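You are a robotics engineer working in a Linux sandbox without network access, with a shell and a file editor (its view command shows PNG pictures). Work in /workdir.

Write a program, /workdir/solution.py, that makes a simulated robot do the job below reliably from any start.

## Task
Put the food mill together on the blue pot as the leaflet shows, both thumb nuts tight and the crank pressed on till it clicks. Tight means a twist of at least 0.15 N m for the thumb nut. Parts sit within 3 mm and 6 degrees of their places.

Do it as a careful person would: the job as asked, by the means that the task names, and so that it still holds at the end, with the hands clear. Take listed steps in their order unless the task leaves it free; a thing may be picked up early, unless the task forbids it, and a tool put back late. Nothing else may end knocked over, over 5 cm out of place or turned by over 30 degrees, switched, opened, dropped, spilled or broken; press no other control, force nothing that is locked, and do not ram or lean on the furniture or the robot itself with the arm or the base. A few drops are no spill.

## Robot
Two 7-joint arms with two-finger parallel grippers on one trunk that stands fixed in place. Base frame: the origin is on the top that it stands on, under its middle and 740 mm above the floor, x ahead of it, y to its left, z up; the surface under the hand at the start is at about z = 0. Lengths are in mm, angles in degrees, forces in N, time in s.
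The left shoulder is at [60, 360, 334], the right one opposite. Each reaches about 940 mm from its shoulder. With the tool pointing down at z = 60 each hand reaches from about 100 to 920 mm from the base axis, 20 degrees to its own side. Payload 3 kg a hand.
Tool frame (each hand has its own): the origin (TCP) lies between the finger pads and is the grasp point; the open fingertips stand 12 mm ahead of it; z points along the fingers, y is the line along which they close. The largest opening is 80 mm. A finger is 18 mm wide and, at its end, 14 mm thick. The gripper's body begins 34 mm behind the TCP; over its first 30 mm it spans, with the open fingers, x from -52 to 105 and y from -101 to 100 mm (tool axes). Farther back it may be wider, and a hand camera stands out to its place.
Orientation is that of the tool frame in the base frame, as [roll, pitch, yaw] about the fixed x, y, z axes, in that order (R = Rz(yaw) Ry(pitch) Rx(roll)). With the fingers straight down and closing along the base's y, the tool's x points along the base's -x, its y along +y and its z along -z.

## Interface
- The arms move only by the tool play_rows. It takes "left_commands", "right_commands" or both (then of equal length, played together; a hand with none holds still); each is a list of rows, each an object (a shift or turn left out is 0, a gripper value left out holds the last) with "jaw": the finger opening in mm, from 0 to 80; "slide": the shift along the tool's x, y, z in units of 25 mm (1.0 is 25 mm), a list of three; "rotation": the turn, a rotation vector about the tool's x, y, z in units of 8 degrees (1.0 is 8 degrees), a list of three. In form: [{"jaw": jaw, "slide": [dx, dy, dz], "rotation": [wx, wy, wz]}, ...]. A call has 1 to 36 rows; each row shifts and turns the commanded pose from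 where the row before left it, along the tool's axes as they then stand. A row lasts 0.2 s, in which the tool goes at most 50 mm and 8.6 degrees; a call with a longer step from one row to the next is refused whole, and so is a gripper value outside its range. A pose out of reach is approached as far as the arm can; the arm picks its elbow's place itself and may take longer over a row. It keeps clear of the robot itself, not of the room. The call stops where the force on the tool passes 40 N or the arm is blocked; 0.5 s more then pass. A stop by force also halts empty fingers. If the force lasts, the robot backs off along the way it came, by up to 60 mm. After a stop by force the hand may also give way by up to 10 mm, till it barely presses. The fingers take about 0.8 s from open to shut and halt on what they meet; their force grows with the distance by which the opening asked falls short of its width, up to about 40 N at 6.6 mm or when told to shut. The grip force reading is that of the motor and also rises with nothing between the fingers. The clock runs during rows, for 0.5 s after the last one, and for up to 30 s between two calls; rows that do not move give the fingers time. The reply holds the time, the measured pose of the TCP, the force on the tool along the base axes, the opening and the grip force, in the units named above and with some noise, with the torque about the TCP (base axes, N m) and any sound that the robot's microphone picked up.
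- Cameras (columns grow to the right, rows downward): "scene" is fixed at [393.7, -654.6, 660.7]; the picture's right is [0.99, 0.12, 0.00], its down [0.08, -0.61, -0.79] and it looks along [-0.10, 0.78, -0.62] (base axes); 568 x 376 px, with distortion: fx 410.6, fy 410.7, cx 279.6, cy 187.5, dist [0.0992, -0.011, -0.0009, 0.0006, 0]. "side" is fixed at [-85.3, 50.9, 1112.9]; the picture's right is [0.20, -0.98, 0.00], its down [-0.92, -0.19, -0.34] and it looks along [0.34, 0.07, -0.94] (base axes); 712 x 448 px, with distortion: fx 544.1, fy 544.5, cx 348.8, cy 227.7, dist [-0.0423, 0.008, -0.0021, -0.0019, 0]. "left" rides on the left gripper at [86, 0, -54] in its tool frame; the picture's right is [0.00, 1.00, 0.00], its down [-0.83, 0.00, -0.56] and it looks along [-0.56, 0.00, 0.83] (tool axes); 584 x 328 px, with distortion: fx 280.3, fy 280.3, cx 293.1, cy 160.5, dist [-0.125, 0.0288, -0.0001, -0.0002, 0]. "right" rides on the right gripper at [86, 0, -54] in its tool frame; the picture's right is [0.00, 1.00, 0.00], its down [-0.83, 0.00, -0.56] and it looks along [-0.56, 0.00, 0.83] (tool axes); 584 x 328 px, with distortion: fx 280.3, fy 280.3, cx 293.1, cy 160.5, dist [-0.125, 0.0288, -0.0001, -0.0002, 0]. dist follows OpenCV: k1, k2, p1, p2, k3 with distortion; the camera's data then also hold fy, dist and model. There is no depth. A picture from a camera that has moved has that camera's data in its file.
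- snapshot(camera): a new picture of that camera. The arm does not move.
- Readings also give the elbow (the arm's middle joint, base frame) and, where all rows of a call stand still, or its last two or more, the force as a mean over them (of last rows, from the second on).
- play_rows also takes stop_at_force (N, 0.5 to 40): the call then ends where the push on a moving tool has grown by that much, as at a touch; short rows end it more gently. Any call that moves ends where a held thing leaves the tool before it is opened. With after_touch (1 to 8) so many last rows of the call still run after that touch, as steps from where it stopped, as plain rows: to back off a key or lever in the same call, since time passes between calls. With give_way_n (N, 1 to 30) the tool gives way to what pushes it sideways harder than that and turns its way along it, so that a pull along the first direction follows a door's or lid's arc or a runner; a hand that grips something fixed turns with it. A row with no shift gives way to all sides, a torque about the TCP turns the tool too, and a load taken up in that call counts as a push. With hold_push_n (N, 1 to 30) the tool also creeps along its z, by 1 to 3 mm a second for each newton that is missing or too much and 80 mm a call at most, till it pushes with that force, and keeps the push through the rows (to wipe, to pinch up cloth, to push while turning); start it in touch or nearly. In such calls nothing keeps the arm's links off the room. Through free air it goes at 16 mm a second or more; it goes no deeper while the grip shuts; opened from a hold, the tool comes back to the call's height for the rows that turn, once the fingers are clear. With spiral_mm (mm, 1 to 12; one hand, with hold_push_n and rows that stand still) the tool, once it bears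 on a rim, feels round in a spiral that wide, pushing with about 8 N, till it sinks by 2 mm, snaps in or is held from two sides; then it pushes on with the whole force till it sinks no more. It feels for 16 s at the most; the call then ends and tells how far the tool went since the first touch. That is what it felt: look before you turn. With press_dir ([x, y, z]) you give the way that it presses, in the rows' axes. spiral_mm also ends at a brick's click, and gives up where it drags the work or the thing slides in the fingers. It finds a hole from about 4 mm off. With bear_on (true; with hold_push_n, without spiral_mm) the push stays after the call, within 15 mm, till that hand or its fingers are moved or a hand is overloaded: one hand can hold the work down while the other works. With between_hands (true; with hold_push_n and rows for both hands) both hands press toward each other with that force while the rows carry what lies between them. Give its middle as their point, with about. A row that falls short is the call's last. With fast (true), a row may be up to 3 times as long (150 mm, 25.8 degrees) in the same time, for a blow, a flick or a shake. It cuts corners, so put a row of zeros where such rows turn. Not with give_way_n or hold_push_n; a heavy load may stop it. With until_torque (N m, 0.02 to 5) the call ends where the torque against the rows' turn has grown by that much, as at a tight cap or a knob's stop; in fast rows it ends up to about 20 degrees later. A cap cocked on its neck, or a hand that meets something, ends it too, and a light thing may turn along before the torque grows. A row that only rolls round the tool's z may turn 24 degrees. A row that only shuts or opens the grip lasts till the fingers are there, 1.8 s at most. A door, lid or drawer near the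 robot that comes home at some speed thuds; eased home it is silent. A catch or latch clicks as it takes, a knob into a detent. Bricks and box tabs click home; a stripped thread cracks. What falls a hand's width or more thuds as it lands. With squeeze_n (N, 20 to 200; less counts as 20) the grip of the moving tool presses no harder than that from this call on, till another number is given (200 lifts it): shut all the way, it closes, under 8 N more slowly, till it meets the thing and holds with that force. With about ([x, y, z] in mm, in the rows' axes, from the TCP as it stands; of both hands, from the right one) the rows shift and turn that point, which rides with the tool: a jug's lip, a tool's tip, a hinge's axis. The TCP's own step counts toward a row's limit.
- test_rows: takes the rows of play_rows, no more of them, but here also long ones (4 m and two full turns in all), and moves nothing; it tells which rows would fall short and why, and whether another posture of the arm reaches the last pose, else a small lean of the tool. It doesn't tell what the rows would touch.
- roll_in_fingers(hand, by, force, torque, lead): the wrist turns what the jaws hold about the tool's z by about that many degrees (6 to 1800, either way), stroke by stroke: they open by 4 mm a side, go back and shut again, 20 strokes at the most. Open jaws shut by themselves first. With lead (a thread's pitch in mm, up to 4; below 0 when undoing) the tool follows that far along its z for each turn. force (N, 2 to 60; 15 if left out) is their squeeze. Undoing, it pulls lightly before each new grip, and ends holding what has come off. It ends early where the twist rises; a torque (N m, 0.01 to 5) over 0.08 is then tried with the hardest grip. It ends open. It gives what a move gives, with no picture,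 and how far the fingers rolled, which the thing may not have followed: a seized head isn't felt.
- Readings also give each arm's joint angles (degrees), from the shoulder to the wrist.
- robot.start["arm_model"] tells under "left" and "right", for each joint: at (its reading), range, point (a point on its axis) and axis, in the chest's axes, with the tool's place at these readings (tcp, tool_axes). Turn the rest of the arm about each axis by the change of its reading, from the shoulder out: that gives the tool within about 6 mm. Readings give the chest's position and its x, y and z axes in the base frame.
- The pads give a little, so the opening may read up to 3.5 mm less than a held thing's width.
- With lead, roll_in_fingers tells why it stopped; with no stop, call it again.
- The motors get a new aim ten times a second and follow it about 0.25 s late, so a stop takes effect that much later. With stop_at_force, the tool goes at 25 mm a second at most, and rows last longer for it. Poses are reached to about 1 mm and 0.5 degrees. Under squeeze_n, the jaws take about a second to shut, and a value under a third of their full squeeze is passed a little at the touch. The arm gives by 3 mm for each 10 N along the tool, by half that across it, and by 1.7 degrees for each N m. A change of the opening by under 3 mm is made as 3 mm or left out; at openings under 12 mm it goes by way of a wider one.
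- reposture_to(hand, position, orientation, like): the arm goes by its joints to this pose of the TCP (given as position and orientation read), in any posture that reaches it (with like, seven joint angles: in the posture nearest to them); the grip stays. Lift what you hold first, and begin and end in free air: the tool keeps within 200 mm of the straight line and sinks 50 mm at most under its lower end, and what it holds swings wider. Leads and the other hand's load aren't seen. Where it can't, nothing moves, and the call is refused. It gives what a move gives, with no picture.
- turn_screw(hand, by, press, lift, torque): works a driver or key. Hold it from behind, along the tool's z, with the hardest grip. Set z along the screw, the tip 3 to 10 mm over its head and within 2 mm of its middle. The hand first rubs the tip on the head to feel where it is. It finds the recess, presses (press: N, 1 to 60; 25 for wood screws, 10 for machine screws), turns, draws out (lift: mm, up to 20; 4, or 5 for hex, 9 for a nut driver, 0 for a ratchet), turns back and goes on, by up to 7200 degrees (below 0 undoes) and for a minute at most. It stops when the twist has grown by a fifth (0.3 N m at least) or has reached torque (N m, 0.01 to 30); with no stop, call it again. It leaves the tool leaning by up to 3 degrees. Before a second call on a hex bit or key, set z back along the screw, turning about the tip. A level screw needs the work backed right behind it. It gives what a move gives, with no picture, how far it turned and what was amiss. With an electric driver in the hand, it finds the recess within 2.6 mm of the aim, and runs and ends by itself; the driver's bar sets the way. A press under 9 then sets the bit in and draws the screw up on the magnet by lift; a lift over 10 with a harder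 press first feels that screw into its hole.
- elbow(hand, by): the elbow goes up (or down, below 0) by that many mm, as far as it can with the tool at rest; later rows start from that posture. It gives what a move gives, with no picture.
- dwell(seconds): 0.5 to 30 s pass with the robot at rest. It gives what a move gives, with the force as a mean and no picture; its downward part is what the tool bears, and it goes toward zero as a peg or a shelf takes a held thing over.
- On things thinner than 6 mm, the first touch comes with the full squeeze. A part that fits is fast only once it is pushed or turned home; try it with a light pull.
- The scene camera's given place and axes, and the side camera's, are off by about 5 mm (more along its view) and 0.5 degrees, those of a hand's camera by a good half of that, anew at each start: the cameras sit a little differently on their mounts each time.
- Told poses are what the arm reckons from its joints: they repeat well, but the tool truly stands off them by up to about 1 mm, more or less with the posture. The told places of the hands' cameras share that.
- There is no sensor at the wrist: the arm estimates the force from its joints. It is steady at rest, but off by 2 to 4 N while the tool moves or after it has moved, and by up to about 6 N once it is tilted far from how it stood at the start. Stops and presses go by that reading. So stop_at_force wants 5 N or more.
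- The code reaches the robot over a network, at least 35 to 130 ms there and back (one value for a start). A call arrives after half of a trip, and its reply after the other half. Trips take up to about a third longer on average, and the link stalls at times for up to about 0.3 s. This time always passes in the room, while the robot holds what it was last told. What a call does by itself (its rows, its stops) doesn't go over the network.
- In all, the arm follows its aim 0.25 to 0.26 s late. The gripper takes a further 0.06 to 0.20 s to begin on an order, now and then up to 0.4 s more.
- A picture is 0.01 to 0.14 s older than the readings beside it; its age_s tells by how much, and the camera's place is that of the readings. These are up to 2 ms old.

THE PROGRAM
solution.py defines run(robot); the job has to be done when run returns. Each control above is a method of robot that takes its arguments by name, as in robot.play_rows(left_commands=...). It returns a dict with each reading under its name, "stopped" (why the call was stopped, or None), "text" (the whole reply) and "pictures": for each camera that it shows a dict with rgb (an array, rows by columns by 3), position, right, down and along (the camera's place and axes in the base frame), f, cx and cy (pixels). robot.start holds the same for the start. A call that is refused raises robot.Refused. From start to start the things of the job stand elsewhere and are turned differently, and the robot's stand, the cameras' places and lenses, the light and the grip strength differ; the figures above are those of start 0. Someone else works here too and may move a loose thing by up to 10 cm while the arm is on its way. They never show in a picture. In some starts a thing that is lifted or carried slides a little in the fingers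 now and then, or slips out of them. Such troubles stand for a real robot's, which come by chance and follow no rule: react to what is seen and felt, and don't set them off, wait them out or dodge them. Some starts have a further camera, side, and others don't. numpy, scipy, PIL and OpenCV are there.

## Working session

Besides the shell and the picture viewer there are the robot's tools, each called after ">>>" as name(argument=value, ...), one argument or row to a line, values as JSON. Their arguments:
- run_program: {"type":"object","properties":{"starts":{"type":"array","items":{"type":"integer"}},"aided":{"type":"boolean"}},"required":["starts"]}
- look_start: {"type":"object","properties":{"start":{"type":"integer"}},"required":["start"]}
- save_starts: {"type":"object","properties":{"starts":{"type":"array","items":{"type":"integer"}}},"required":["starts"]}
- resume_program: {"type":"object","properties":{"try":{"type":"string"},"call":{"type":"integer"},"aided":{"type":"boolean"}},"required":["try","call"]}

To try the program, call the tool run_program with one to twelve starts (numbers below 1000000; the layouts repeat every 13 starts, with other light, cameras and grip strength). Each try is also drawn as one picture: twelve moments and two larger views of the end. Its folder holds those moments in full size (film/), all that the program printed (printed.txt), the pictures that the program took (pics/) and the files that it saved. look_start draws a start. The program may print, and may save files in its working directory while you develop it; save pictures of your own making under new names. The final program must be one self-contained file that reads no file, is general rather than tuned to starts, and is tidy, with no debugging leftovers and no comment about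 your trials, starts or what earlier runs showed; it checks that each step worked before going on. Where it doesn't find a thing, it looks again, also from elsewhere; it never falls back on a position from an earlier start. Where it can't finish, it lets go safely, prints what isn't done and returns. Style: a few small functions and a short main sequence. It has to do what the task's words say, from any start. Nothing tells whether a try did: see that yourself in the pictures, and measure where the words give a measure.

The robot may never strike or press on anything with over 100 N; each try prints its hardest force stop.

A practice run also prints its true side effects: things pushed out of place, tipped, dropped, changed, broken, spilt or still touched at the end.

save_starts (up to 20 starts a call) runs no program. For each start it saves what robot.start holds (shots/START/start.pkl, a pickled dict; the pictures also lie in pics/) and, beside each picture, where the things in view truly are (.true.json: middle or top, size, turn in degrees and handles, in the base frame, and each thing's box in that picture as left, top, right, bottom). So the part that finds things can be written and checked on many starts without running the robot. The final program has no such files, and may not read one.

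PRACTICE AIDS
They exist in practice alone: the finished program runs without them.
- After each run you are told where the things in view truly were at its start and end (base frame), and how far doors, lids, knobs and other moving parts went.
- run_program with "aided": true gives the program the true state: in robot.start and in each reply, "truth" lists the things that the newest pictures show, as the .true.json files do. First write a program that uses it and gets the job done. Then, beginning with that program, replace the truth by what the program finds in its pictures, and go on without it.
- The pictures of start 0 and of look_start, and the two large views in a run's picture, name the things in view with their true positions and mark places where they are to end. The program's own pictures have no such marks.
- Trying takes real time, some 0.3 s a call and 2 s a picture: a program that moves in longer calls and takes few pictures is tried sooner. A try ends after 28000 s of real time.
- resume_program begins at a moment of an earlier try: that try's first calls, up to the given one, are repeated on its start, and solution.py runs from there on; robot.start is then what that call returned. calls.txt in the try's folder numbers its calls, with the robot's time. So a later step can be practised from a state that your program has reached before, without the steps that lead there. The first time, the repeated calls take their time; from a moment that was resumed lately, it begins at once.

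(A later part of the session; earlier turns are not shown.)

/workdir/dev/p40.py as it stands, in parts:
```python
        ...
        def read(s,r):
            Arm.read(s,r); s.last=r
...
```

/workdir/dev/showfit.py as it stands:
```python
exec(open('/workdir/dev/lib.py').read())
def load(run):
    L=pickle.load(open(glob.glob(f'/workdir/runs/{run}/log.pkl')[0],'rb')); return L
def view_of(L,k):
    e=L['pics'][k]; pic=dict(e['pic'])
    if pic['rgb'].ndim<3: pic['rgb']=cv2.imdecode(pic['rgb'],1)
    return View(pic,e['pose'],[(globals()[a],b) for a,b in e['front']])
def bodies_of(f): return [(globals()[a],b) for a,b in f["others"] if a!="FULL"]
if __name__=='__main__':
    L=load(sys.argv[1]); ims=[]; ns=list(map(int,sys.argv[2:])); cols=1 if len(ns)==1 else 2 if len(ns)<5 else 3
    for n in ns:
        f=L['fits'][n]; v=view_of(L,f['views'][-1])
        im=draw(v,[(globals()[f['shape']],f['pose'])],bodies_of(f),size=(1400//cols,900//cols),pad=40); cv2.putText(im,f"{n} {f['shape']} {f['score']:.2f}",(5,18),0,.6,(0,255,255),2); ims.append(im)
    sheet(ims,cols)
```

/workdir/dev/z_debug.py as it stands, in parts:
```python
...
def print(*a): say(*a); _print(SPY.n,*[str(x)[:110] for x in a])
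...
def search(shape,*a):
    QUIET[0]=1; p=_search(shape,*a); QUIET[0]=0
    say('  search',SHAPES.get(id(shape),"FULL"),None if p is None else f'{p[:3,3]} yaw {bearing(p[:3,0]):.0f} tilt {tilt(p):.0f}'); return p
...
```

```bash
cd /workdir && export OMP_NUM_THREADS=1 OPENBLAS_NUM_THREADS=1 && sed -n 548,575p runs/042_start39/log.txt | cut -c1-160 | tail -6; cat > dev/t41.py <<'E'
import glob,re,collections,numpy as np
S=collections.defaultdict(list)
for f in sorted(glob.glob('runs/04[02]_*/log.txt')):
    step=None; held=False; k=0; L=open(f).read().splitlines()
    for i,l in enumerate(L):
        m=re.search(r'STEP \d+ (\w+) ?([a-z ]*)',l)
        if m: step=(m[1],m[2].strip()); k=0
        if 'plan ' in l: k=0
        m=re.search(r'fit#\d+ (\w+)(\*?) ([\d.]+)',l)
        if m and step[0]=='mount' and not m[2]:
            mate={'paddle':'DISC','spacer':'PADDLE','cross bar':'PADDLE','crank':'PADDLE'}.get(step[1])
            if m[1]==mate: S[step[1],'mate',min(k,2)].append((float(m[3]),f[5:16])); k+=1
            if i+1<len(L) and 'STEP' in L[i+1]:
                m2=re.search(r'fit#\d+ (\w+)(\*?) ([\d.]+)',L[i-1]); S[step[1],'seat',0].append((float(m2[3]),f[5:16]))
for k in sorted(S):
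    v=sorted(S[k]); print(k,len(v),'low',v[:4],'med',v[len(v)//2][0])
E
python dev/t41.py; cat src/c_vision.py
```

```text
[1271 2692s]     fit#352 BOWL 0.70 d [ 0.2 -1.4  0.5] [-0.2  0.  -0. ] at [185.1 147.5  60.5] tilt 0.2
[1271 2692s]     fit#353 POT 0.60 d [ 0.2  1.  -0. ] [-0.1  0.2 -0.7] at [183.6 148.1  -0. ] tilt 0.2
[1276 2732s]     fit#354 BOWL 0.75 d [-0.7  1.5 -0. ] [-0.1  0.3  0.2] at [184.4 148.9  60. ] tilt 0.3
[1276 2732s]     fit#355 SPACER 0.47 d [ 2.  -0.4 -0. ] [-0.  0. -0.] at [185.4 148.8 118. ] tilt 0.0
[1276 2732s]     fit#356 SPACER 0.48 d [ 1.3  0.3 -3.8] [ 1.3  2.3 -0. ] at [184.8 149.5 114.2] tilt 2.6
[1276 2732s] STEP 6 mount cross bar [('bowl', 184.0, 149.0, 108.0, 82.0), (' pot', 183.0, 148.0, 45.0, -98.0)]
('bowl', 'seat', 0) 24 low [(0.53, '042_start45'), (0.57, '040_start28'), (0.57, '040_start37'), (0.58, '042_start39')] med 0.62
('crank', 'mate', 0) 24 low [(0.21, '042_start39'), (0.57, '042_start49'), (0.59, '040_start29'), (0.6, '040_start27')] med 0.63
('crank', 'mate', 1) 24 low [(0.23, '042_start39'), (0.56, '040_start29'), (0.6, '042_start42'), (0.61, '040_start36')] med 0.65
('crank', 'mate', 2) 24 low [(0.24, '042_start39'), (0.59, '042_start42'), (0.61, '040_start29'), (0.61, '040_start30')] med 0.64
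('crank', 'seat', 0) 23 low [(0.6, '042_start49'), (0.62, '042_start48'), (0.63, '040_start35'), (0.63, '042_start43')] med 0.68
('cross bar', 'mate', 0) 24 low [(0.0, '040_start28'), (0.0, '040_start33'), (0.0, '040_start38'), (0.45, '042_start39')] med 0.67
('cross bar', 'mate', 1) 24 low [(0.53, '042_start39'), (0.54, '040_start28'), (0.55, '042_start41'), (0.62, '040_start38')] med 0.74
('cross bar', 'mate', 2) 37 low [(0.32, '042_start39'), (0.51, '040_start28'), (0.52, '042_start39'), (0.55, '040_start34')] med 0.7
('cross bar', 'seat', 0) 24 low [(0.69, '040_start28'), (0.71, '042_start41'), (0.73, '040_start38'), (0.74, '042_start48')] med 0.78
('paddle', 'mate', 0) 24 low [(0.66, '040_start33'), (0.67, '042_start49'), (0.68, '042_start39'), (0.69, '040_start27')] med 0.74
('paddle', 'mate', 1) 24 low [(0.59, '042_start46'), (0.6, '040_start30'), (0.62, '040_start35'), (0.64, '040_start33')] med 0.68
('paddle', 'mate', 2) 24 low [(0.59, '040_start28'), (0.61, '042_start42'), (0.64, '040_start30'), (0.64, '040_start36')] med 0.69
('paddle', 'seat', 0) 24 low [(0.61, '040_start31'), (0.63, '040_start34'), (0.64, '040_start35'), (0.64, '042_start46')] med 0.68
('sieve disc', 'seat', 0) 24 low [(0.65, '040_start35'), (0.67, '042_start50'), (0.68, '042_start42'), (0.7, '040_start37')] med 0.74
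('spacer', 'mate', 0) 24 low [(0.34, '042_start39'), (0.6, '040_start28'), (0.63, '040_start29'), (0.63, '042_start49')] med 0.68
('spacer', 'mate', 1) 24 low [(0.31, '042_start39'), (0.61, '040_start28'), (0.62, '040_start29'), (0.64, '042_start42')] med 0.68
('spacer', 'mate', 2) 24 low [(0.26, '042_start39'), (0.54, '042_start49'), (0.56, '040_start29'), (0.57, '040_start28')] med 0.64
('spacer', 'seat', 0) 24 low [(0.47, '042_start39'), (0.58, '040_start29'), (0.63, '040_start36'), (0.64, '042_start44')] med 0.68
('thumb nut', 'seat', 0) 48 low [(0.54, '042_start51'), (0.55, '040_start35'), (0.58, '040_start30'), (0.59, '042_start47')] med 0.67


# ---------------------------------------------------------------- vision

FOCAL, CANVAS = 280.0, (720, 420)
LENS = np.array([[FOCAL, 0, CANVAS[0] / 2], [0, FOCAL, CANVAS[1] / 2], [0, 0, 1]])

# How far a thing may be off its expected pose: three shifts and three turns.
ON_TABLE, ON_POT = (3, 3, 1, 0.5, 0.5, 3), (2, 2, 1, 0.4, 0.4, 1.5)
IN_BOWL, ASKEW = (1, 1, 0.2, 0.3, 0.3, 4), (2, 2, 4, 3, 3, 4)
# A held thing may sit firm, or have slid, or have swung round the line between the pads.
IN_HAND = (0.7, 0.15, 0.7, 0.5, 2, 1), (2, 0.2, 3, 0.7, 5, 4), (10, 0.5, 12, 2.5, 15, 4)


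def edge_keys(pixels, directions):
    """Pixels with their edges' directions, as points for a nearest-neighbour search."""
    double = 2 * np.arctan2(directions[..., 1], directions[..., 0])
    return np.concatenate([pixels, 2.5 * np.stack([np.cos(double), np.sin(double)], -1)], -1)


class View:
    """A picture, freed of distortion, with its camera's pose and the edges in it."""

    def __init__(self, picture, pose, in_front=()):
        lens = np.array([[picture["f"], 0, picture["cx"]], [0, picture["fy"], picture["cy"]],
                         [0, 0, 1]])
        maps = cv2.initUndistortRectifyMap(lens, np.array(picture["dist"]), None, LENS, CANVAS,
                                           cv2.CV_32FC1)
        rgb = np.asarray(picture["rgb"], np.float32)
        self.rgb = cv2.remap(rgb, *maps, cv2.INTER_CUBIC, borderMode=cv2.BORDER_REPLICATE)
        inner = np.pad(np.ones(np.subtract(rgb.shape[:2], 4), np.uint8), 2)
        self.valid = cv2.remap(inner, *maps, cv2.INTER_NEAREST)
        self.pose, self.in_front = pose, list(in_front)
        self.edges = cKDTree(self.find_edges())

    def find_edges(self):
        smooth = cv2.GaussianBlur(np.sqrt(self.rgb.clip(0) + 40) * 200, (0, 0), 0.6)
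        slopes = np.stack([cv2.Sobel(smooth, -1, 1, 0), cv2.Sobel(smooth, -1, 0, 1)])
        strength = np.sqrt((slopes ** 2).sum((0, 3)))
        steepest = (slopes ** 2).sum(0).argmax(-1)[None, ..., None]
        across = unit(np.moveaxis(np.take_along_axis(slopes, steepest, 3)[..., 0], 0, -1))
        dx, dy = (across * strength[..., None]).astype(np.int16).transpose(2, 0, 1).copy()
        rows, columns = np.nonzero(cv2.Canny(dx, dy, 550, 900, L2gradient=True) & self.valid)
        pixels, across = np.c_[columns, rows], across[rows, columns]
        step = across / np.abs(across).max(1, keepdims=True)
        low, top, high = (ndimage.map_coordinates(strength, (pixels + k * step).T[::-1], order=1)
                          for k in (-1, 0, 1))
        peak = np.clip((high - low) / np.maximum(4 * top - 2 * low - 2 * high, 1), -0.6, 0.6)
        return edge_keys(pixels + peak[:, None] * step, across[:, ::-1] * (-1, 1))

    def project(self, points):
        local = apply(inverse(self.pose), points)
        return FOCAL * local[..., :2] / np.maximum(local[..., 2:], 1) + LENS[:2, 2]

    def shows(self, points):
        columns, rows = np.clip(self.project(points), 0, np.subtract(CANVAS, 1)).astype(int).T
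        return self.valid[rows, columns] > 0

    def hidden(self, points, bodies):
        """Which of the points lie behind a face of the bodies, given as (shape, pose)."""
        hidden = np.zeros(len(points), bool)
        for shape, pose in bodies:
            eye = apply(inverse(pose), self.pose[None, :3, 3])
            rays, faces = apply(inverse(pose), points) - eye, shape.faces - eye
            depth = (faces[:, 0] * shape.normals).sum(1)
            faces, normals, depth = faces[depth < 0], shape.normals[depth < 0], depth[depth < 0]
            ways, middles = unit(rays), unit(faces.mean(1))
            cones = np.einsum("fkc,fc->fk", unit(faces), middles).min(1)
            ray, face = np.nonzero(ways @ middles.T >= cones)
            walls = np.cross(faces, np.roll(faces, -1, 1))[face]
            within = (np.einsum("rkc,rc->rk", walls, ways[ray]) <= 1e-6).all(1)
            behind = ((rays - ways)[ray] * normals[face]).sum(1) < depth[face]
            hidden[ray[within & behind]] = True
        return hidden

    def outline(self, shape, pose, others):
        """The edge pieces of a shape that show here, in its own frame, and their weights."""
        sight = shape.middles - apply(inverse(pose), self.pose[None, :3, 3])
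        first, second = ((sight * side).sum(1) < 0 for side in shape.sides)
        chosen = np.flatnonzero((first != second) | (first & shape.sharp))
        chosen = chosen[self.shows(apply(pose, shape.middles[chosen]))]
        bodies = [(shape, pose), *others, *self.in_front]
        chosen = chosen[~self.hidden(apply(pose, shape.middles[chosen]), bodies)]
        middles, pieces = shape.middles[chosen], shape.pieces[chosen]
        lengths = np.linalg.norm(self.trace(pose, middles, pieces)[1], axis=1)
        return middles, pieces, lengths * np.where((first != second)[chosen], 1, 0.5)

    def trace(self, poses, middles, pieces):
        pixels = self.project(apply(poses, middles))
        return pixels, self.project(apply(poses, middles + pieces)) - pixels

    def support(self, poses, middles, pieces, weights, slack):
        """For each pose, how much of an outline lies on edges of the picture."""
        keys = edge_keys(*self.trace(poses, middles, pieces))
        misses = self.edges.query(keys, distance_upper_bound=3 * slack)[0]
        return np.exp(-0.5 * (misses / slack) ** 2) @ weights


def refine(shape, views, others, pivot, start, change, spread):
    """Pull a pose onto the pictures' edges; returns it with the share that agrees."""
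    stiffness = np.diag(1 / np.square(spread))
    pose = pivot @ twist(change) @ start
    for i, slack in enumerate([4, 3, 3, 2, 2, 1.5, 1.5, 1, 1, 1, 1, 1]):
        if i % 6 == 0:
            outlines = [view.outline(shape, pose, others) for view in views]
        matrix, pull = stiffness.copy(), -stiffness @ change
        for view, (middles, pieces, weights) in zip(views, outlines):
            pixels, along = view.trace(pose, middles, pieces)
            misses, nearest = view.edges.query(edge_keys(pixels, along))
            across = unit(along[:, ::-1] * (1, -1))
            errors = ((view.edges.data[nearest, :2] - pixels) * across).sum(1)
            depth = apply(inverse(view.pose) @ pose, middles)[:, 2:]
            push = np.c_[FOCAL * across, ((LENS[:2, 2] - pixels) * across).sum(1)] / depth
            push = push @ view.pose[:3, :3].T @ pivot[:3, :3]
            lever = apply(inverse(pivot) @ pose, middles) - change[:3]
            effect = np.c_[push, np.radians(np.cross(lever, push))]
            trust = 0.3 * weights * np.exp(-0.5 * (misses / slack) ** 2)
            matrix += effect.T * trust @ effect
            pull += effect.T * trust @ errors
        change = change + np.linalg.solve(matrix, pull)
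        pose = pivot @ twist(change) @ start
    agreed = sum(v.support(pose, *outline, 1.5) for v, outline in zip(views, outlines))
    doubt = 0.002 * np.sum((change / spread) ** 2)
    return pose, agreed / (sum(outline[2].sum() for outline in outlines) + 20) - doubt


def fit(shape, pose, views, others, spread, pivot=None):
    """The pose near the given one that best matches the pictures, and how well (0 to 1).

    `spread` is the likely error: three shifts and three turns, in the pivot's frame.
    """
    pivot = frame(*pose[:3, 3]) if pivot is None else pivot
    start = inverse(pivot) @ pose
    count = np.clip(15 * np.maximum(spread, 1).prod(), 400, 8000)
    changes = np.random.default_rng(0).normal(size=(int(count), 6)) * spread
    poses = pivot @ twist(changes) @ start
    ratings = np.zeros(len(poses))
    for view in views:
        outline = view.outline(shape, pose, others)
        stride = len(outline[0]) // 120 + 1
        ratings += stride * view.support(poses, *(a[::stride] for a in outline), 3)
    fits = [refine(shape, views, others, pivot, start, change, spread)
            for change in [np.zeros(6), *changes[np.argsort(-ratings)[:3]]]]
    return max(fits, key=lambda found: found[1])
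```

```bash
cd /workdir && grep -n -B14 -A12 "SHORT" runs/042_start51/log.txt | cut -c1-420; echo; sed -n 741,772p runs/042_start39/log.txt | cut -c1-200
```

```text
[1820 3815s] STEP 11 centre_bowl 0 [('bowl', 185.0, 148.0, 108.0, 75.0), (' pot', 184.0, 149.0, 45.0, -98.0)]
[1825 3826s] plan bowl seat 1.8 right (r572 z125 s41 l-0) -> (r572 z125 s41 l-0)
[1830 3837s]     fit#443 BARRED_BOWL 0.71 d [ 0.5  0.3 -0.3] [-0.2 -0.3  0.3] at [186.2 147.2  59.7] tilt 0.4
[1832 3839s]     fit#444 BARRED_BOWL 0.65 d [-0.3  0.2 -0.3] [ 0.1 -0.3 -0.5] at [185.9 147.4  59.7] tilt 0.3
[1832 3839s]     fit#445 BARRED_BOWL 0.68 d [ 0.1 -0.3 -0.3] [-0.2 -0.2  0.6] at [186.  147.1  59.7] tilt 0.3
[1832 3839s]     fit#446 BARRED_BOWL 0.68 d [ 0.   0.  -0.3] [-0.2 -0.2 -0. ] at [186.  147.1  59.7] tilt 0.3
[1832 3839s]     fit#447 POT 0.75 d [-0.6  0.4  0.1] [0.2 0.2 0.4] at [183.  148.5   0.1] tilt 0.3
[1833 3843s]   stop: play_rows stopped in row 7 (right hand): the force on the tool changed by as much as was asked; the 
[1833 3843s]   feel True left [-10.5  -3.5 -20.8] F [2.0, 2.1, 0.0]
[1834 3844s]   stop: play_rows stopped in row 4 (right hand): the force on the tool changed by as much as was asked; the 
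[1834 3844s]   feel True left [-10.4  -3.7 -20.8] F [2.0, 1.5, 0.1]
[1834 3844s] Setback: the fingers met something beside the bowl
[1881 3912s]   search LEAFLET [671.7 126.5   0. ] yaw -89 tilt 0
[1881 3912s]   search FULL [183.5 148.9   0. ] yaw 82 tilt 0
[1881 3912s]   search CRANK [129.8 -21.    9.6] yaw 37 tilt 91
[1881 3912s]     fit#448 BARRED_BOWL 0.63 d [-2.   0.2  0.2] [0.6 0.1 0. ] at [184.3 147.9  60.2] tilt 0.7
[1881 3912s]     fit#449 POT 0.65 d [0.4 0.3 0.2] [ 0.   0.2 -0.2] at [183.9 149.2   0.2] tilt 0.2
[1881 3912s] plan bowl seat 2.0 right (r479 z124 s-28 l-0) -> (r479 z124 s-28 l-0)
[1886 3952s]     fit#450 BARRED_BOWL 0.70 d [-0.6  0.3 -0.3] [0.1 0.4 0.2] at [183.6 148.2  59.7] tilt 0.4
[1890 3956s]     fit#451 BARRED_BOWL 0.63 d [-0.1 -0.3  0.1] [0.2 0.2 0.2] at [183.5 147.9  60.1] tilt 0.3
[1890 3956s]     fit#452 BARRED_BOWL 0.66 d [ 0.   0.3 -0.1] [ 0.2  0.3 -0.2] at [183.5 148.2  59.9] tilt 0.4
[1890 3956s]     fit#453 BARRED_BOWL 0.66 d [ 0.   0.  -0.1] [ 0.2  0.3 -0. ] at [183.5 148.2  59.9] tilt 0.4
[1890 3956s]     fit#454 POT 0.83 d [-0.4 -0.2  0.3] [ 0.3 -0.1  0.2] at [183.5 149.    0.3] tilt 0.3
[1891 3961s]   feel False left [-0.8 -1.1 -0. ] F [2.3, 2.0, -0.3]
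[1892 3962s]   shut 2.0
[1893 3964s]   feel False left [-0.1  0.7 -0. ] F [2.0, 0.3, 0.6]
[1903 3976s]     fit#455 BARRED_BOWL 0.69 d [ 0.1  0.7 -0. ] [ 0.1  0.6 -0.7] at [183.5 149.4  60. ] tilt 0.6
[1907 3980s]     fit#456 BARRED_BOWL 0.60 d [ 0.8 -0.4  0.1] [0.2 0.2 0. ] at [184.3 149.   60.1] tilt 0.2
[1907 3980s]     fit#457 BARRED_BOWL 0.64 d [-0.3  0.2  0. ] [ 0.2  0.3 -0.4] at [184.  149.1  60. ] tilt 0.3
[1907 3980s]     fit#458 BARRED_BOWL 0.64 d [ 0. -0.  0.] [0.2 0.2 0. ] at [184.  149.1  60. ] tilt 0.3
[1907 3980s]     fit#459 POT 0.82 d [-0.   0.4  0.4] [ 0.3 -0.   0.1] at [183.5 149.4   0.4] tilt 0.3
[1907 3980s] STEP 12 mount crank [('bowl', 184.0, 149.0, 108.0, 81.0), (' pot', 184.0, 149.0, 45.0, -98.0)]
```

```bash
cd /workdir && cat dev/t29.py; sed -i "s/040_\*/042_*/" dev/t29.py; export OMP_NUM_THREADS=1 OPENBLAS_NUM_THREADS=1; python dev/t29.py; grep -h "^\[.*plan " runs/042_*/log.txt | awk '{print}' | sed 's/^\[[^]]*\] //' | sort | awk '{k=$2" "$3; print}' | cut -c1-60 | head -0; grep -c "feel True" runs/042_*/log.txt
```

```text
exec(open('/workdir/dev/showfit.py').read().split("if __name__")[0])
import re
for run in sorted(glob.glob('/workdir/runs/040_*')):
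    txt=open(run+'/log.txt').read(); row=[]
    steps=re.findall(r"\[(\d+) \d+s\] STEP (\d+) .*\('bowl', ([-\d.]+), ([-\d.]+), [\d.]+, ([-\d.]+)\), \(' pot', ([-\d.]+), ([-\d.]+), [\d.]+, ([-\d.]+)\)",txt)
    out=[]
    for c,k,bx,by,bw,px,py,pw in steps:
        d=pickle.load(open(f'{run}/scene_{c}.pkl','rb')); P=d['things'][1][0]
        e=(bearing(P[:3,0])-float(pw)+90)%180-90; rel=(float(bw)-float(pw)+90)%180-90
        if k in('2','3','9','11','12','14'): out.append(f'{k}:{e:+.1f}/{rel:+.0f}/{np.hypot(float(bx)-float(px),float(by)-float(py)) if k!="2" else 0:.0f}')
    print(run[-7:],*out)
start39 2:+0.6/-4/0 3:+0.5/+0/2 9:-0.2/-4/2 11:-0.2/-7/1 12:+0.1/-1/0
start41 2:-0.1/-60/0 3:-0.2/+0/1 9:+0.1/-4/2 11:+0.1/-7/2 12:+0.4/+1/0 14:+0.4/+1/0
start42 2:+0.3/-59/0 3:-0.4/+0/2 9:+0.3/-4/2 11:+0.3/-8/2 12:-0.1/-1/1 14:-0.1/-1/1
start43 2:+0.3/-89/0 3:+0.5/+2/2 9:+0.5/+1/2 11:+0.5/-2/3 12:+0.5/+1/1 14:+1.4/+1/1
start44 2:+0.4/-15/0 3:+0.6/+0/1 9:+0.6/-3/2 11:+0.6/-5/2 12:+0.3/+1/0 14:+0.3/+1/0
start45 2:-0.2/-27/0 3:-0.5/-1/1 9:-0.5/-3/2 11:-0.5/-8/2 12:-0.4/-1/1 14:-0.1/-1/1
start46 2:+0.3/-26/0 3:+0.7/+1/1 9:+0.7/-1/3 11:+0.7/-5/2 12:+0.5/+2/1 14:+0.5/+2/1
start47 2:+0.1/-7/0 3:-0.2/+0/2 9:-0.2/-1/3 11:-0.2/-5/2 12:-0.1/-2/1 14:-0.1/-2/1
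start48 2:+0.1/+33/0 3:-0.2/+1/1 9:-0.2/-3/2 11:+0.8/-6/2 12:+0.3/-1/0 14:+0.3/-1/0
start49 2:+0.7/+11/0 3:+0.4/+1/1 9:+0.4/-2/2 11:+0.4/-5/2 12:+0.5/+1/1 14:+0.5/+1/1
start50 2:-0.0/-12/0 3:+0.3/+0/0 9:+0.1/-3/2 11:+0.1/-7/2 12:+0.1/+0/1 14:+0.4/+0/1
start51 2:+0.5/-33/0 3:+0.7/+1/1 9:+0.6/-2/3 11:+0.6/-5/2 12:+0.5/+0/0 14:+0.6/+0/0
runs/042_start39/log.txt:11
runs/042_start41/log.txt:2
runs/042_start42/log.txt:12
runs/042_start43/log.txt:4
runs/042_start44/log.txt:11
runs/042_start45/log.txt:7
runs/042_start46/log.txt:13
runs/042_start47/log.txt:8
runs/042_start48/log.txt:18
runs/042_start49/log.txt:4
runs/042_start50/log.txt:3
runs/042_start51/log.txt:2
```

```bash
cd /workdir && grep -n -B16 -A12 "fell short" runs/042_start51/log.txt | cut -c1-260; sed -n 740,750p runs/042_start51/calls.txt; grep -h "feel True" runs/042_*/log.txt | awk '{print}' | cut -c1-100 | shuf -n 40 --random-source=solution.py
```

```text
247-[724 1450s]     fit#149 BARRED_BOWL 0.71 d [ 1.4  0.3 -0.1] [ 0.1 -0.6 -1. ] at [266.8 186.8  59.9] tilt 0.6
248-[727 1453s]     fit#150 BARRED_BOWL 0.66 d [-0.8 -0.2 -0.3] [-0.2 -0.1  0.5] at [265.9 186.6  59.7] tilt 0.2
249-[727 1453s]     fit#151 BARRED_BOWL 0.68 d [ 0.2  0.1 -0.3] [-0.  -0.2 -0.5] at [266.1 186.6  59.7] tilt 0.2
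250-[727 1453s]     fit#152 BARRED_BOWL 0.68 d [ 0.   0.  -0.3] [-0.  -0.2  0. ] at [266.1 186.6  59.7] tilt 0.2
251-[727 1453s]     fit#153 POT 0.72 d [-0.2  0.2 -0.4] [-0.2  0.2 -0.1] at [265.  186.3  -0.4] tilt 0.3
252-[727 1453s] STEP 12 mount crank [('bowl', 266.0, 187.0, 108.0, 90.0), (' pot', 266.0, 187.0, 45.0, -90.0)]
253-[732 1465s] plan crank seat None
254-[732 1465s] plan crank shift None
255-[732 1465s] plan crank shift 19.0 left (r485 z19 s-91 l1) -> (r554 z19 s7 l1)
256-[738 1478s]     fit#154 CRANK 0.75 d [-2.3 -0.2 -1.4] [-0.2  0.5  1.1] at [145.3 -58.4   8.3] tilt 90.5
257-[742 1482s]     fit#155 CRANK 0.77 d [-0.  -0.1 -1.6] [-0.1  0.1 -0.1] at [145.3 -58.5   8. ] tilt 90.9
258-[742 1482s]     fit#156 CRANK 0.77 d [-0.1  0.1 -1.7] [-0.2  0.3  0.1] at [145.2 -58.4   7.9] tilt 90.7
259-[743 1485s]   feel False left [-0.4 -0.1 -1.2] F [-0.2, -0.9, 1.4]
260-[744 1487s]   shut 20.5
261-[747 1497s]   stop: reposture_to stopped (left hand): the held thing left the tool; the commanded pose is now the measured 
262-[747 1497s]   heard thud
263:[747 1497s] Setback: the left arm fell short
264-[747 1497s] plan crank shift None
265-[747 1497s] plan crank shift 10.2 left (r450 z379 s-70 l-0) -> (r593 z21 s-35 l1)
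266-[748 1502s] Setback: the crank slipped out of the fingers
267-[795 1574s]   search LEAFLET [638.1 276.4   0. ] yaw -93 tilt 0
268-[795 1574s]   search FULL [266.2 187.9   0. ] yaw 91 tilt 0
269-[795 1574s]   search CRANK [545.5  23.8   9.6] yaw 179 tilt 91
270-[795 1574s]     fit#157 BARRED_BOWL 0.72 d [-0.3 -0.1 -0.9] [ 0.2 -0.1 -0. ] at [266.9 188.   59.1] tilt 0.2
271-[795 1574s]     fit#158 POT 0.73 d [ 0.5 -0.1 -0.2] [-0.  -0.2 -0.2] at [266.7 187.8  -0.2] tilt 0.2
272-[795 1574s] plan crank seat None
273-[795 1574s] plan crank shift None
274-[795 1574s] plan crank shift 15.7 left (r581 z17 s-58 l6) -> (r535 z17 s-78 l6)
275-[801 1614s]     fit#159 CRANK 0.77 d [-0.7 -0.  -0.8] [ 0.1 -0.1  0.3] at [544.8  23.8   8.8] tilt 90.9
740 1481.2 s play_rows
741 1482.0 s play_rows
742 1482.0 s snapshot
743 1485.3 s play_rows
744 1486.7 s play_rows
745 1488.3 s play_rows
746 1495.4 s play_rows
747 1497.0 s reposture_to
748 1502.5 s play_rows
749 1503.6 s play_rows
750 1506.3 s play_rows
[590 1171s]   feel True left [ 0.3  0.3 -7. ] F [-2.0, 0.0, -0.1]
[274 483s]   feel True left [-0.1  0.3 -9.5] F [0.1, 0.1, 0.9]
[596 1178s]   feel True left [-0.1  0.3 -6.1] F [-1.1, 1.4, 0.7]
[238 448s]   feel True left [-0.3  0.1 -9. ] F [-0.1, 0.4, 0.1]
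[227 438s]   feel True left [ 0.2 -0.1 -8.8] F [0.3, -0.3, 0.6]
[832 1680s]   feel True left [ -0.8   0.6 -18.2] F [0.9, 0.7, -0.2]
[541 1096s]   feel True left [-0.5 -0.7 -1.5] F [0.3, -0.4, 0.7]
[1834 3844s]   feel True left [-10.4  -3.7 -20.8] F [2.0, 1.5, 0.1]
[222 433s]   feel True left [-0.3  0.1 -9.6] F [0.6, 0.5, 0.6]
[245 490s]   feel True left [ 0.4 -0.1 -0.9] F [0.3, -2.6, 6.0]
[816 1645s]   feel True left [-0.5  0.4 -1.3] F [0.0, 0.9, 1.0]
[911 1830s]   feel True left [  0.2   1.  -26.8] F [1.0, 1.1, 1.7]
[246 457s]   feel True left [ 0.   0.2 -9. ] F [-0.6, -0.3, 1.1]
[198 442s]   feel True left [-0.7 -0.1 -2.3] F [1.3, -2.1, 2.9]
[268 478s]   feel True left [-0.3 -0.1 -7.9] F [-0.2, 0.5, 0.9]
[886 1773s]   feel True left [ -0.9   0.6 -26.4] F [-0.3, 1.6, 1.5]
[284 494s]   feel True left [ 0.7  0.  -3.2] F [-0.2, -0.1, 1.6]
[584 1166s]   feel True left [-0.8  0.2 -7. ] F [-0.5, 0.0, 0.4]
[932 1824s]   feel True left [ -0.9  -0.2 -19.6] F [-0.8, 1.7, 0.7]
[1334 2859s]   feel True left [ 0.3  0.1 -8. ] F [1.9, 1.2, 1.2]
[250 461s]   feel True left [ 0.3  0.6 -8.5] F [-1.0, 0.0, 0.8]
[299 580s]   feel True left [ 0.1 -0.1 -1.1] F [-0.3, -1.5, 0.6]
[93 211s]   feel True left [-0.2  0.1 -0.6] F [0.2, -1.2, 2.4]
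[790 1556s]   feel True left [  0.1   1.6 -18.3] F [0.2, -1.6, 1.0]
[297 598s]   feel True left [-0.2 -0.4 -4. ] F [0.1, 0.6, -3.2]
[245 504s]   feel True left [-0.4  0.2 -0.7] F [1.3, -1.5, 0.3]
[1014 2045s]   feel True left [  0.3  -0.7 -18.2] F [0.5, 1.0, 0.1]
[240 498s]   feel True left [ 0.2  0.3 -5.1] F [-0.3, -1.0, 0.0]
[465 892s]   feel True left [ 0.1 -0.3 -7.8] F [0.9, 0.4, 1.6]
[221 428s]   feel True left [ 0.4 -0.2 -5.3] F [0.8, -1.3, 0.2]
[479 948s]   feel True left [-0.4 -0.  -1.6] F [0.3, 0.4, 0.6]
[469 896s]   feel True left [-0.6 -0.2 -7.6] F [0.8, -0.9, 0.3]
[237 444s]   feel True left [ 0.4 -0.  -1.2] F [1.1, -2.0, 1.3]
[254 552s]   feel True left [-1.2  0.1 -2. ] F [0.2, -1.2, 1.1]
[225 456s]   feel True left [ -0.   -0.8 -25.4] F [0.0, -1.1, -1.2]
[241 478s]   feel True left [ -0.6  -0.8 -25.2] F [-0.1, -1.7, 1.5]
[237 472s]   feel True left [ -0.   -0.7 -25.2] F [0.1, -1.6, -2.4]
[856 1598s]   feel True left [ -1.2   0.4 -19.5] F [1.0, -0.2, -0.3]
[578 1158s]   feel True left [ 0.6  0.2 -6.3] F [-1.1, 0.5, 0.3]
[564 1149s]   feel True left [ 0.7 -0.6 -1.3] F [-0.6, 0.3, 1.1]
```

```bash
cd /workdir && cat > dev/t42.py <<'E'
import glob,re,collections,sys
S=collections.defaultdict(list)
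for f in sorted(glob.glob(f'runs/{sys.argv[1]}_*/log.txt')):
    txt=open(f).read()
    for blk in re.split(r'\] STEP ',txt)[1:]:
        m=re.match(r'\d+ (\w+) ?([a-z ]*)',blk)
        if m[1]!='mount': continue
        last=blk.split('plan ')[-1]
        n=len(re.findall(r'feel (True|False)',last)); S[m[2].strip()].append(((n-1)//2,f[5:8]+f[14:16]))
for k,v in S.items(): print(k,[f'{n}@{s}' for n,s in sorted(v)[::-1][:8]],'mean',sum(n for n,_ in v)/len(v))
E
python dev/t42.py "04[02]"; awk '/STEP 5 mount spacer/,/STEP 9/' runs/042_start48/log.txt | grep -v "SPACER\* \|BAR\* \|NUT\* " | cut -c1-150 | head -120
```

```text
bowl ['1@04251', '1@04250', '1@04249', '1@04248', '1@04247', '1@04246', '1@04245', '1@04244'] mean 1.0
sieve disc ['1@04251', '1@04250', '1@04249', '1@04248', '1@04247', '1@04246', '1@04245', '1@04244'] mean 1.0
paddle ['1@04251', '1@04250', '1@04249', '1@04248', '1@04247', '1@04246', '1@04245', '1@04244'] mean 1.0
spacer ['1@04251', '1@04250', '1@04249', '1@04248', '1@04247', '1@04246', '1@04245', '1@04244'] mean 1.0
cross bar ['7@04246', '3@04036', '3@04028', '2@04250', '2@04239', '2@04033', '1@04251', '1@04249'] mean 1.5416666666666667
thumb nut ['13@04248', '7@04031', '6@04242', '6@04239', '6@04030', '6@04027', '5@04244', '5@04034'] mean 2.2916666666666665
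crank ['1@04251', '1@04250', '1@04249', '1@04248', '1@04247', '1@04246', '1@04245', '1@04244'] mean 1.0
[137 266s] STEP 5 mount spacer [('bowl', 506.0, -18.0, 108.0, -176.0), (' pot', 505.0, -18.0, 45.0, 3.0)]
[142 278s] plan spacer seat 3.3 right (r605 z14 s-67 l0) -> (r561 z133 s-74 l0)
[147 298s]     fit#59 SPACER 0.71 d [0.7 0.6 0.9] [ 0.   0.1 -0.5] at [390.9 147.3   0.9] tilt 0.1
[151 301s]     fit#60 SPACER 0.66 d [-1.   0.   1.5] [ 0.1  0.2 -1.3] at [389.9 147.3   1.5] tilt 0.2
[151 301s]     fit#61 SPACER 0.70 d [0.7 0.  1. ] [ 0.2  0.2 -1.1] at [390.6 147.3   1. ] tilt 0.3
[152 305s]   feel False left [-0.7 -0.5 -0.4] F [-0.8, -1.0, 2.3]
[153 306s]   shut 16.7
[158 313s]     fit#65 BOWL 0.72 d [0.6 1.4 0.6] [ 0.1 -0.   0.3] at [505.9 -17.8  60.6] tilt 0.1
[158 313s]     fit#66 PADDLE 0.66 d [ 0.2 -0.1  0. ] [ 0.1  0.  -0.1] at [506.5 -19.1  67. ] tilt 0.1
[159 315s]   feel False left [ 0.1 -0.  -0.1] F [-0.5, -1.3, 3.0]
[160 315s]     fit#70 BOWL 0.73 d [0.1 0.2 0.6] [ 0.1 -0.1 -0. ] at [506.  -17.6  60.6] tilt 0.1
[160 315s]     fit#71 PADDLE 0.65 d [-0.  0.  0.] [0.2 0.  0.1] at [506.6 -18.9  67. ] tilt 0.2
[162 322s]   feel False left [-0.   0.3  0.3] F [0.9, -1.6, 2.0]
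[163 322s]     fit#75 BOWL 0.71 d [ 0.2 -0.2  0.6] [ 0.1 -0.1 -0. ] at [506.2 -17.8  60.6] tilt 0.2
[163 322s]     fit#76 PADDLE 0.60 d [ 0.1 -0.2  0.3] [ 0.  -0.2  0.1] at [506.8 -19.4  67.3] tilt 0.2
[166 326s]     fit#77 BOWL 0.74 d [-0.1  0.3  0.6] [ 0.1 -0.2 -0. ] at [506.1 -17.5  60.6] tilt 0.2
[166 326s]     fit#78 SPACER 0.67 d [0.5 0.2 0.1] [ 0.1  0.1 -1.3] at [506.6 -18.8 118.7] tilt 0.1
[166 326s]     fit#79 SPACER 0.72 d [-1.4  1.7  3.2] [ 0.6 -0.3  1.7] at [504.7 -17.4 121.8] tilt 0.7
[166 326s] STEP 6 mount cross bar [('bowl', 506.0, -18.0, 108.0, -176.0), (' pot', 505.0, -18.0, 45.0, 3.0)]
[171 338s] plan cross bar seat 5.1 right (r591 z26 s26 l15) -> (r562 z148 s-34 l15)
[176 350s]     fit#80 BAR 0.89 d [0.6 0.5 2. ] [-0.6 -0.   0.2] at [321.  171.3  16. ] tilt 0.6
[178 352s]     fit#81 BAR 0.91 d [-0.1 -0.2  1.9] [-0. -0.  0.] at [320.9 171.1  15.9] tilt 0.0
[178 352s]     fit#82 BAR 0.91 d [0.  0.  1.9] [-0.4  0.  -0. ] at [321.  171.1  15.9] tilt 0.4
[179 355s]   feel False left [-0.5  0.   1.4] F [-1.1, -0.4, 2.9]
[180 358s]   shut 23.8
[185 366s]     fit#86 BOWL 0.82 d [0.1 0.5 0.3] [ 0.1 -0.1  0. ] at [506.2 -17.   60.3] tilt 0.2
[185 366s]     fit#87 PADDLE 0.77 d [-0.2 -0.2  0. ] [ 0.  0. -0.] at [506.6 -18.8  67. ] tilt 0.0
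[186 368s]   feel False left [-0.   0.5 -0. ] F [0.6, -0.1, 0.1]
[187 368s]     fit#91 BOWL 0.82 d [-0.  -0.6  0.4] [ 0.1  0.1 -0. ] at [506.1 -17.7  60.4] tilt 0.1
[187 368s]     fit#92 PADDLE 0.74 d [0.1 0.  0.1] [-0.   0.1  0.1] at [506.7 -19.4  67.1] tilt 0.1
[191 377s]   feel False left [ 0.5 -0.1 -2. ] F [0.6, -0.1, 1.9]
[192 377s]     fit#96 BOWL 0.83 d [-0.2  0.3  0.5] [ 0.2 -0.1 -0.1] at [506.  -17.4  60.5] tilt 0.2
[192 377s]     fit#97 PADDLE 0.71 d [-0.2  0.   0.1] [0.2 0.  0.2] at [506.2 -19.1  67.1] tilt 0.2
[195 381s]     fit#98 BARRED_BOWL 0.78 d [-0.2 -0.1  0.6] [0.5 0.1 0.2] at [505.8 -17.5  60.6] tilt 0.5
[195 381s]     fit#99 BAR 0.74 d [-1.2  0.5  0.2] [ 0.   0.1 -0.3] at [505.  -18.6 135.8] tilt 0.1
[195 381s]     fit#100 BAR 0.77 d [-1.5  0.6  1.2] [ 0.8 -0.4 -0.3] at [504.7 -18.5 136.8] tilt 0.9
[195 381s] STEP 7 mount thumb nut [('bowl', 506.0, -19.0, 108.0, -176.0), (' pot', 505.0, -18.0, 45.0, 3.0)]
[200 393s] plan thumb nut seat 7.8 left (r465 z16 s16 l-15) -> (r658 z166 s8 l-15)
[205 410s]     fit#101 NUT 0.62 d [ 0.7 -0.5 -0.1] [-0.  -0.   0.1] at [385.9  25.5  -0.1] tilt 0.1
[209 413s]     fit#102 NUT 0.60 d [-0.8 -0.  -0. ] [ 0.  -0.3 -0.3] at [385.1  25.5  -0. ] tilt 0.3
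[209 413s]     fit#103 NUT 0.62 d [ 0.4 -0.1 -0.2] [-0.1 -0.4 -0.5] at [385.4  25.4  -0.2] tilt 0.4
[210 416s]   feel False left [-0.2  0.9 -0.3] F [0.2, -1.2, 1.1]
[211 418s]   shut 25.1
[216 425s]     fit#107 BARRED_BOWL 0.77 d [-0.1 -2.4 -0.4] [ 0.   1.1 -0.8] at [505.7 -19.9  59.6] tilt 1.1
[217 428s]   feel False left [-0.3  0.3 -0.7] F [0.3, -0.7, 0.7]
[218 428s]     fit#111 BARRED_BOWL 0.73 d [ 0.7  0.  -0.1] [-0.2  1.  -0.7] at [506.4 -19.9  59.9] tilt 1.0
[222 433s]   stop: play_rows stopped in row 5 (left hand): the force on the tool changed by as much as was asked; the c
[222 433s]   feel True left [-0.3  0.1 -9.6] F [0.6, 0.5, 0.6]
[223 434s]   feel False left [ 0.  -0.3  0.3] F [-0.8, -0.6, -0.9]
[224 434s]     fit#115 BARRED_BOWL 0.76 d [-0.3 -0.3  0.3] [-0.2  0.9  0.2] at [506.2 -20.2  60.3] tilt 0.9
[227 438s]   stop: play_rows stopped in row 4 (left hand): the force on the tool changed by as much as was asked; the c
[227 438s]   feel True left [ 0.2 -0.1 -8.8] F [0.3, -0.3, 0.6]
[228 439s]   feel False left [-0.3 -0.2 -0. ] F [0.1, -0.3, 0.5]
[229 439s]     fit#119 BARRED_BOWL 0.74 d [ 0.   0.2 -0. ] [0.  1.2 0.2] at [506.2 -20.   60. ] tilt 1.2
[233 444s]   stop: play_rows stopped in row 4 (left hand): the force on the tool changed by as much as was asked; the c
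[233 444s]   feel True left [-0.2  0.5 -9.9] F [-0.2, -1.4, 1.3]
[234 444s]   feel False left [-0.3  0.3  0. ] F [0.2, -0.9, -0.2]
[235 444s]     fit#123 BARRED_BOWL 0.73 d [-0.   0.3  0.1] [-0.2  0.9 -0.3] at [506.2 -19.7  60.1] tilt 1.0
[238 448s]   stop: play_rows stopped in row 4 (left hand): the force on the tool changed by as much as was asked; the c
[238 448s]   feel True left [-0.3  0.1 -9. ] F [-0.1, 0.4, 0.1]
[239 449s]   feel False left [ 1.2 -0.3 -0.5] F [0.1, -0.1, -0.7]
[240 449s]     fit#127 BARRED_BOWL 0.73 d [-0.3  0.   0.2] [-0.2  0.9  0.1] at [505.9 -19.7  60.2] tilt 0.9
[242 452s]   stop: play_rows stopped in row 5 (left hand): the force on the tool changed by as much as was asked; the c
[242 452s]   feel True left [-0.3  0.2 -8.9] F [-1.7, -0.1, 1.2]
[243 453s]   feel False left [-0.1  0.   0.1] F [-0.4, 0.3, -0.2]
[244 453s]     fit#131 BARRED_BOWL 0.74 d [ 0.9 -0.2  0.3] [-0.3  1.  -0.4] at [506.8 -19.8  60.3] tilt 1.1
[246 457s]   stop: play_rows stopped in row 4 (left hand): the force on the tool changed by as much as was asked; the c
[246 457s]   feel True left [ 0.   0.2 -9. ] F [-0.6, -0.3, 1.1]
[247 458s]   feel False left [ 0.  -0.3 -0.7] F [-0.2, -0.5, -0.2]
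[248 458s]     fit#135 BARRED_BOWL 0.73 d [-0.4  0.1  0.3] [0.1 1.2 0.5] at [506.4 -19.7  60.3] tilt 1.2
[250 461s]   stop: play_rows stopped in row 4 (left hand): the force on the tool changed by as much as was asked; the c
[250 461s]   feel True left [ 0.3  0.6 -8.5] F [-1.0, 0.0, 0.8]
[251 462s]   feel False left [-0.3  0.   0.3] F [-0.6, -0.4, -0.7]
[252 462s]     fit#139 BARRED_BOWL 0.73 d [-0.1 -0.2  0.3] [-0.2  1.1 -0.4] at [506.3 -19.9  60.3] tilt 1.1
[256 466s]   stop: play_rows stopped in row 4 (left hand): the force on the tool changed by as much as was asked; the c
[256 466s]   feel True left [-0.5  0.5 -9.5] F [0.0, -0.6, 0.9]
[257 467s]   feel False left [ 0.1 -0.1  0.1] F [0.1, -0.4, -0.1]
[258 467s]     fit#143 BARRED_BOWL 0.73 d [0.1 0.2 0.3] [-0.2  0.9  0. ] at [506.4 -19.7  60.3] tilt 0.9
[262 472s]   stop: play_rows stopped in row 5 (left hand): the force on the tool changed by as much as was asked; the c
[262 472s]   feel True left [-0.5  0.2 -8.8] F [0.0, -0.3, -0.2]
[263 473s]   feel False left [0.3 0.7 0. ] F [-0.5, -1.6, 0.1]
[264 473s]     fit#147 BARRED_BOWL 0.74 d [ 0.2 -0.1  0.3] [-0.   1.1  0.3] at [506.6 -19.9  60.3] tilt 1.1
[268 478s]   stop: play_rows stopped in row 4 (left hand): the force on the tool changed by as much as was asked; the c
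[268 478s]   feel True left [-0.3 -0.1 -7.9] F [-0.2, 0.5, 0.9]
[269 479s]   feel False left [ 0.5  0.3 -0.4] F [0.0, -0.5, 0.2]
[270 479s]     fit#151 BARRED_BOWL 0.75 d [ 0.3  0.8 -0. ] [-0.1  1.1 -1. ] at [506.8 -19.1  60. ] tilt 1.1
[274 483s]   stop: play_rows stopped in row 4 (left hand): the force on the tool changed by as much as was asked; the c
[274 483s]   feel True left [-0.1  0.3 -9.5] F [0.1, 0.1, 0.9]
[275 484s]   feel False left [-0.1  0.2  0.3] F [0.0, -0.5, -0.6]
[276 484s]     fit#155 BARRED_BOWL 0.78 d [ 0.6 -0.1  0.3] [-0.1  0.9  0.1] at [507.5 -19.2  60.3] tilt 0.9
[280 489s]   stop: play_rows stopped in row 4 (left hand): the force on the tool changed by as much as was asked; the c
[280 489s]   feel True left [ 0.5 -0.3 -8.9] F [0.0, -0.9, -0.1]
[281 490s]   feel False left [-0.4 -0.1  0. ] F [-0.2, -0.2, -1.5]
[282 490s]     fit#159 BARRED_BOWL 0.75 d [-0.4 -0.2 -0. ] [-0.1  0.9  0.1] at [507.1 -19.4  60. ] tilt 0.9
[284 494s]   stop: play_rows stopped in row 6 (left hand): the force on the tool changed by as much as was asked; the c
[284 494s]   feel True left [ 0.7  0.  -3.2] F [-0.2, -0.1, 1.6]
[285 494s]     fit#163 BARRED_BOWL 0.75 d [0.1 0.3 0.1] [-0.2  0.9 -0.4] at [507.2 -19.1  60.1] tilt 0.9
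[288 498s]     fit#164 BARRED_BOWL 0.78 d [-0.4 -0.4 -0.1] [0.  1.1 0.8] at [506.8 -19.5  59.9] tilt 1.1
[288 498s]     fit#165 NUT 0.72 d [0.2 0.4 0.1] [ 0.   0.  -0.7] at [606.6 -15.7 147.1] tilt 0.0
[288 498s]     fit#166 NUT 0.72 d [-0.7  1.   0.8] [ 0.8  1.  -0.3] at [605.7 -15.2 147.9] tilt 1.3
[288 498s] STEP 8 tighten thumb nut [('bowl', 507.0, -18.0, 108.0, -178.0), (' pot', 505.0, -18.0, 45.0, 3.0)]
[298 520s]     fit#167 BARRED_BOWL 0.69 d [0.3 1.1 0.9] [ 0.2 -0.   0.3] at [507.1 -18.5  60.9] tilt 0.2
[299 523s]   feel False left [ 0.1  0.5 -0.2] F [-0.1, -1.0, 0.3]
[303 529s]   turn 36/48 twist 0.02 rest 0.25 4 [(' nut', 605.0, -14.0, 157.0, -43.0), ('bowl', 507.0, -18.0, 108.0, -178.0), (' pot', 505.0, -18.0, 45
[321 564s]   turn 28/48 twist 0.00 rest 0.15 4 [(' nut', 605.0, -15.0, 156.0, 124.0), ('bowl', 507.0, -18.0, 108.0, -179.0), (' pot', 505.0, -18.0, 45
[328 574s]   turn 15/45 twist 0.00 rest 0.06 4 [(' nut', 605.0, -15.0, 156.0, 60.0), ('bowl', 507.0, -17.0, 108.0, -178.0), (' pot', 505.0, -18.0, 45.
[340 600s]   turn 49/48 twist 0.02 rest 0.25 4 [(' nut', 605.0, -13.0, 156.0, -65.0), ('bowl', 507.0, -16.0, 108.0, -178.0), (' pot', 505.0, -18.0, 45
[347 612s]   turn 29/48 twist 0.03 rest 0.14 4 [(' nut', 606.0, -14.0, 156.0, -143.0), ('bowl', 508.0, -18.0, 108.0, -178.0), (' pot', 505.0, -18.0, 4
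[362 644s]   turn 51/48 twist 0.00 rest 0.27 4 [(' nut', 605.0, -14.0, 155.0, 27.0), ('bowl', 508.0, -17.0, 108.0, -178.0), (' pot', 505.0, -18.0, 45.
[377 673s]   turn 39/48 twist 0.02 rest 0.19 4 [(' nut', 605.0, -14.0, 155.0, -129.0), ('bowl', 508.0, -17.0, 108.0, -178.0), (' pot', 505.0, -18.0, 4
[384 686s]   turn 45/48 twist 0.04 rest 0.07 4 [(' nut', 605.0, -14.0, 154.0, 138.0), ('bowl', 507.0, -17.0, 108.0, -178.0), (' pot', 505.0, -18.0, 45
[388 692s]   turn 40/36 twist 0.02 rest 0.22 4 [(' nut', 605.0, -14.0, 154.0, 98.0), ('bowl', 507.0, -17.0, 108.0, -178.0), (' pot', 505.0, -18.0, 45.
[394 706s]   turn 29/48 twist 0.02 rest 0.09 4 [(' nut', 605.0, -14.0, 154.0, 68.0), ('bowl', 507.0, -17.0, 108.0, -178.0), (' pot', 505.0, -18.0, 45.
[404 723s]   turn 20/48 twist 0.01 rest 0.19 4 [(' nut', 605.0, -15.0, 154.0, -49.0), ('bowl', 507.0, -17.0, 108.0, -179.0), (' pot', 505.0, -18.0, 45
[416 746s]   turn 34/48 twist -0.01 rest 0.36 4 [(' nut', 604.0, -14.0, 154.0, -153.0), ('bowl', 506.0, -17.0, 108.0, -179.0), (' pot', 505.0, -18.0, 
[423 757s]   turn 23/48 twist 0.02 rest 0.26 4 [(' nut', 604.0, -13.0, 153.0, 134.0), ('bowl', 506.0, -16.0, 108.0, -178.0), (' pot', 505.0, -18.0, 45
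[430 768s]   turn 36/48 twist 0.07 rest 0.21 4 [(' nut', 606.0, -14.0, 153.0, 48.0), ('bowl', 508.0, -17.0, 108.0, -178.0), (' pot', 505.0, -18.0, 45.
[450 807s]   turn 20/24 twist 0.06 rest 0.04 3 [(' nut', 605.0, -15.0, 153.0, 170.0), ('bowl', 507.0, -17.0, 108.0, -179.0), (' pot', 505.0, -18.0, 45
[468 845s]   turn 24/24 twist 0.03 rest 0.18 4 [(' nut', 605.0, -14.0, 152.0, -49.0), ('bowl', 507.0, -17.0, 108.0, -178.0), (' pot', 505.0, -18.0, 45
[494 897s]   turn 14/48 twist 0.01 rest 0.24 4 [(' nut', 605.0, -14.0, 151.0, 36.0), ('bowl', 507.0, -17.0, 108.0, -178.0), (' pot', 505.0, -18.0, 45.
```

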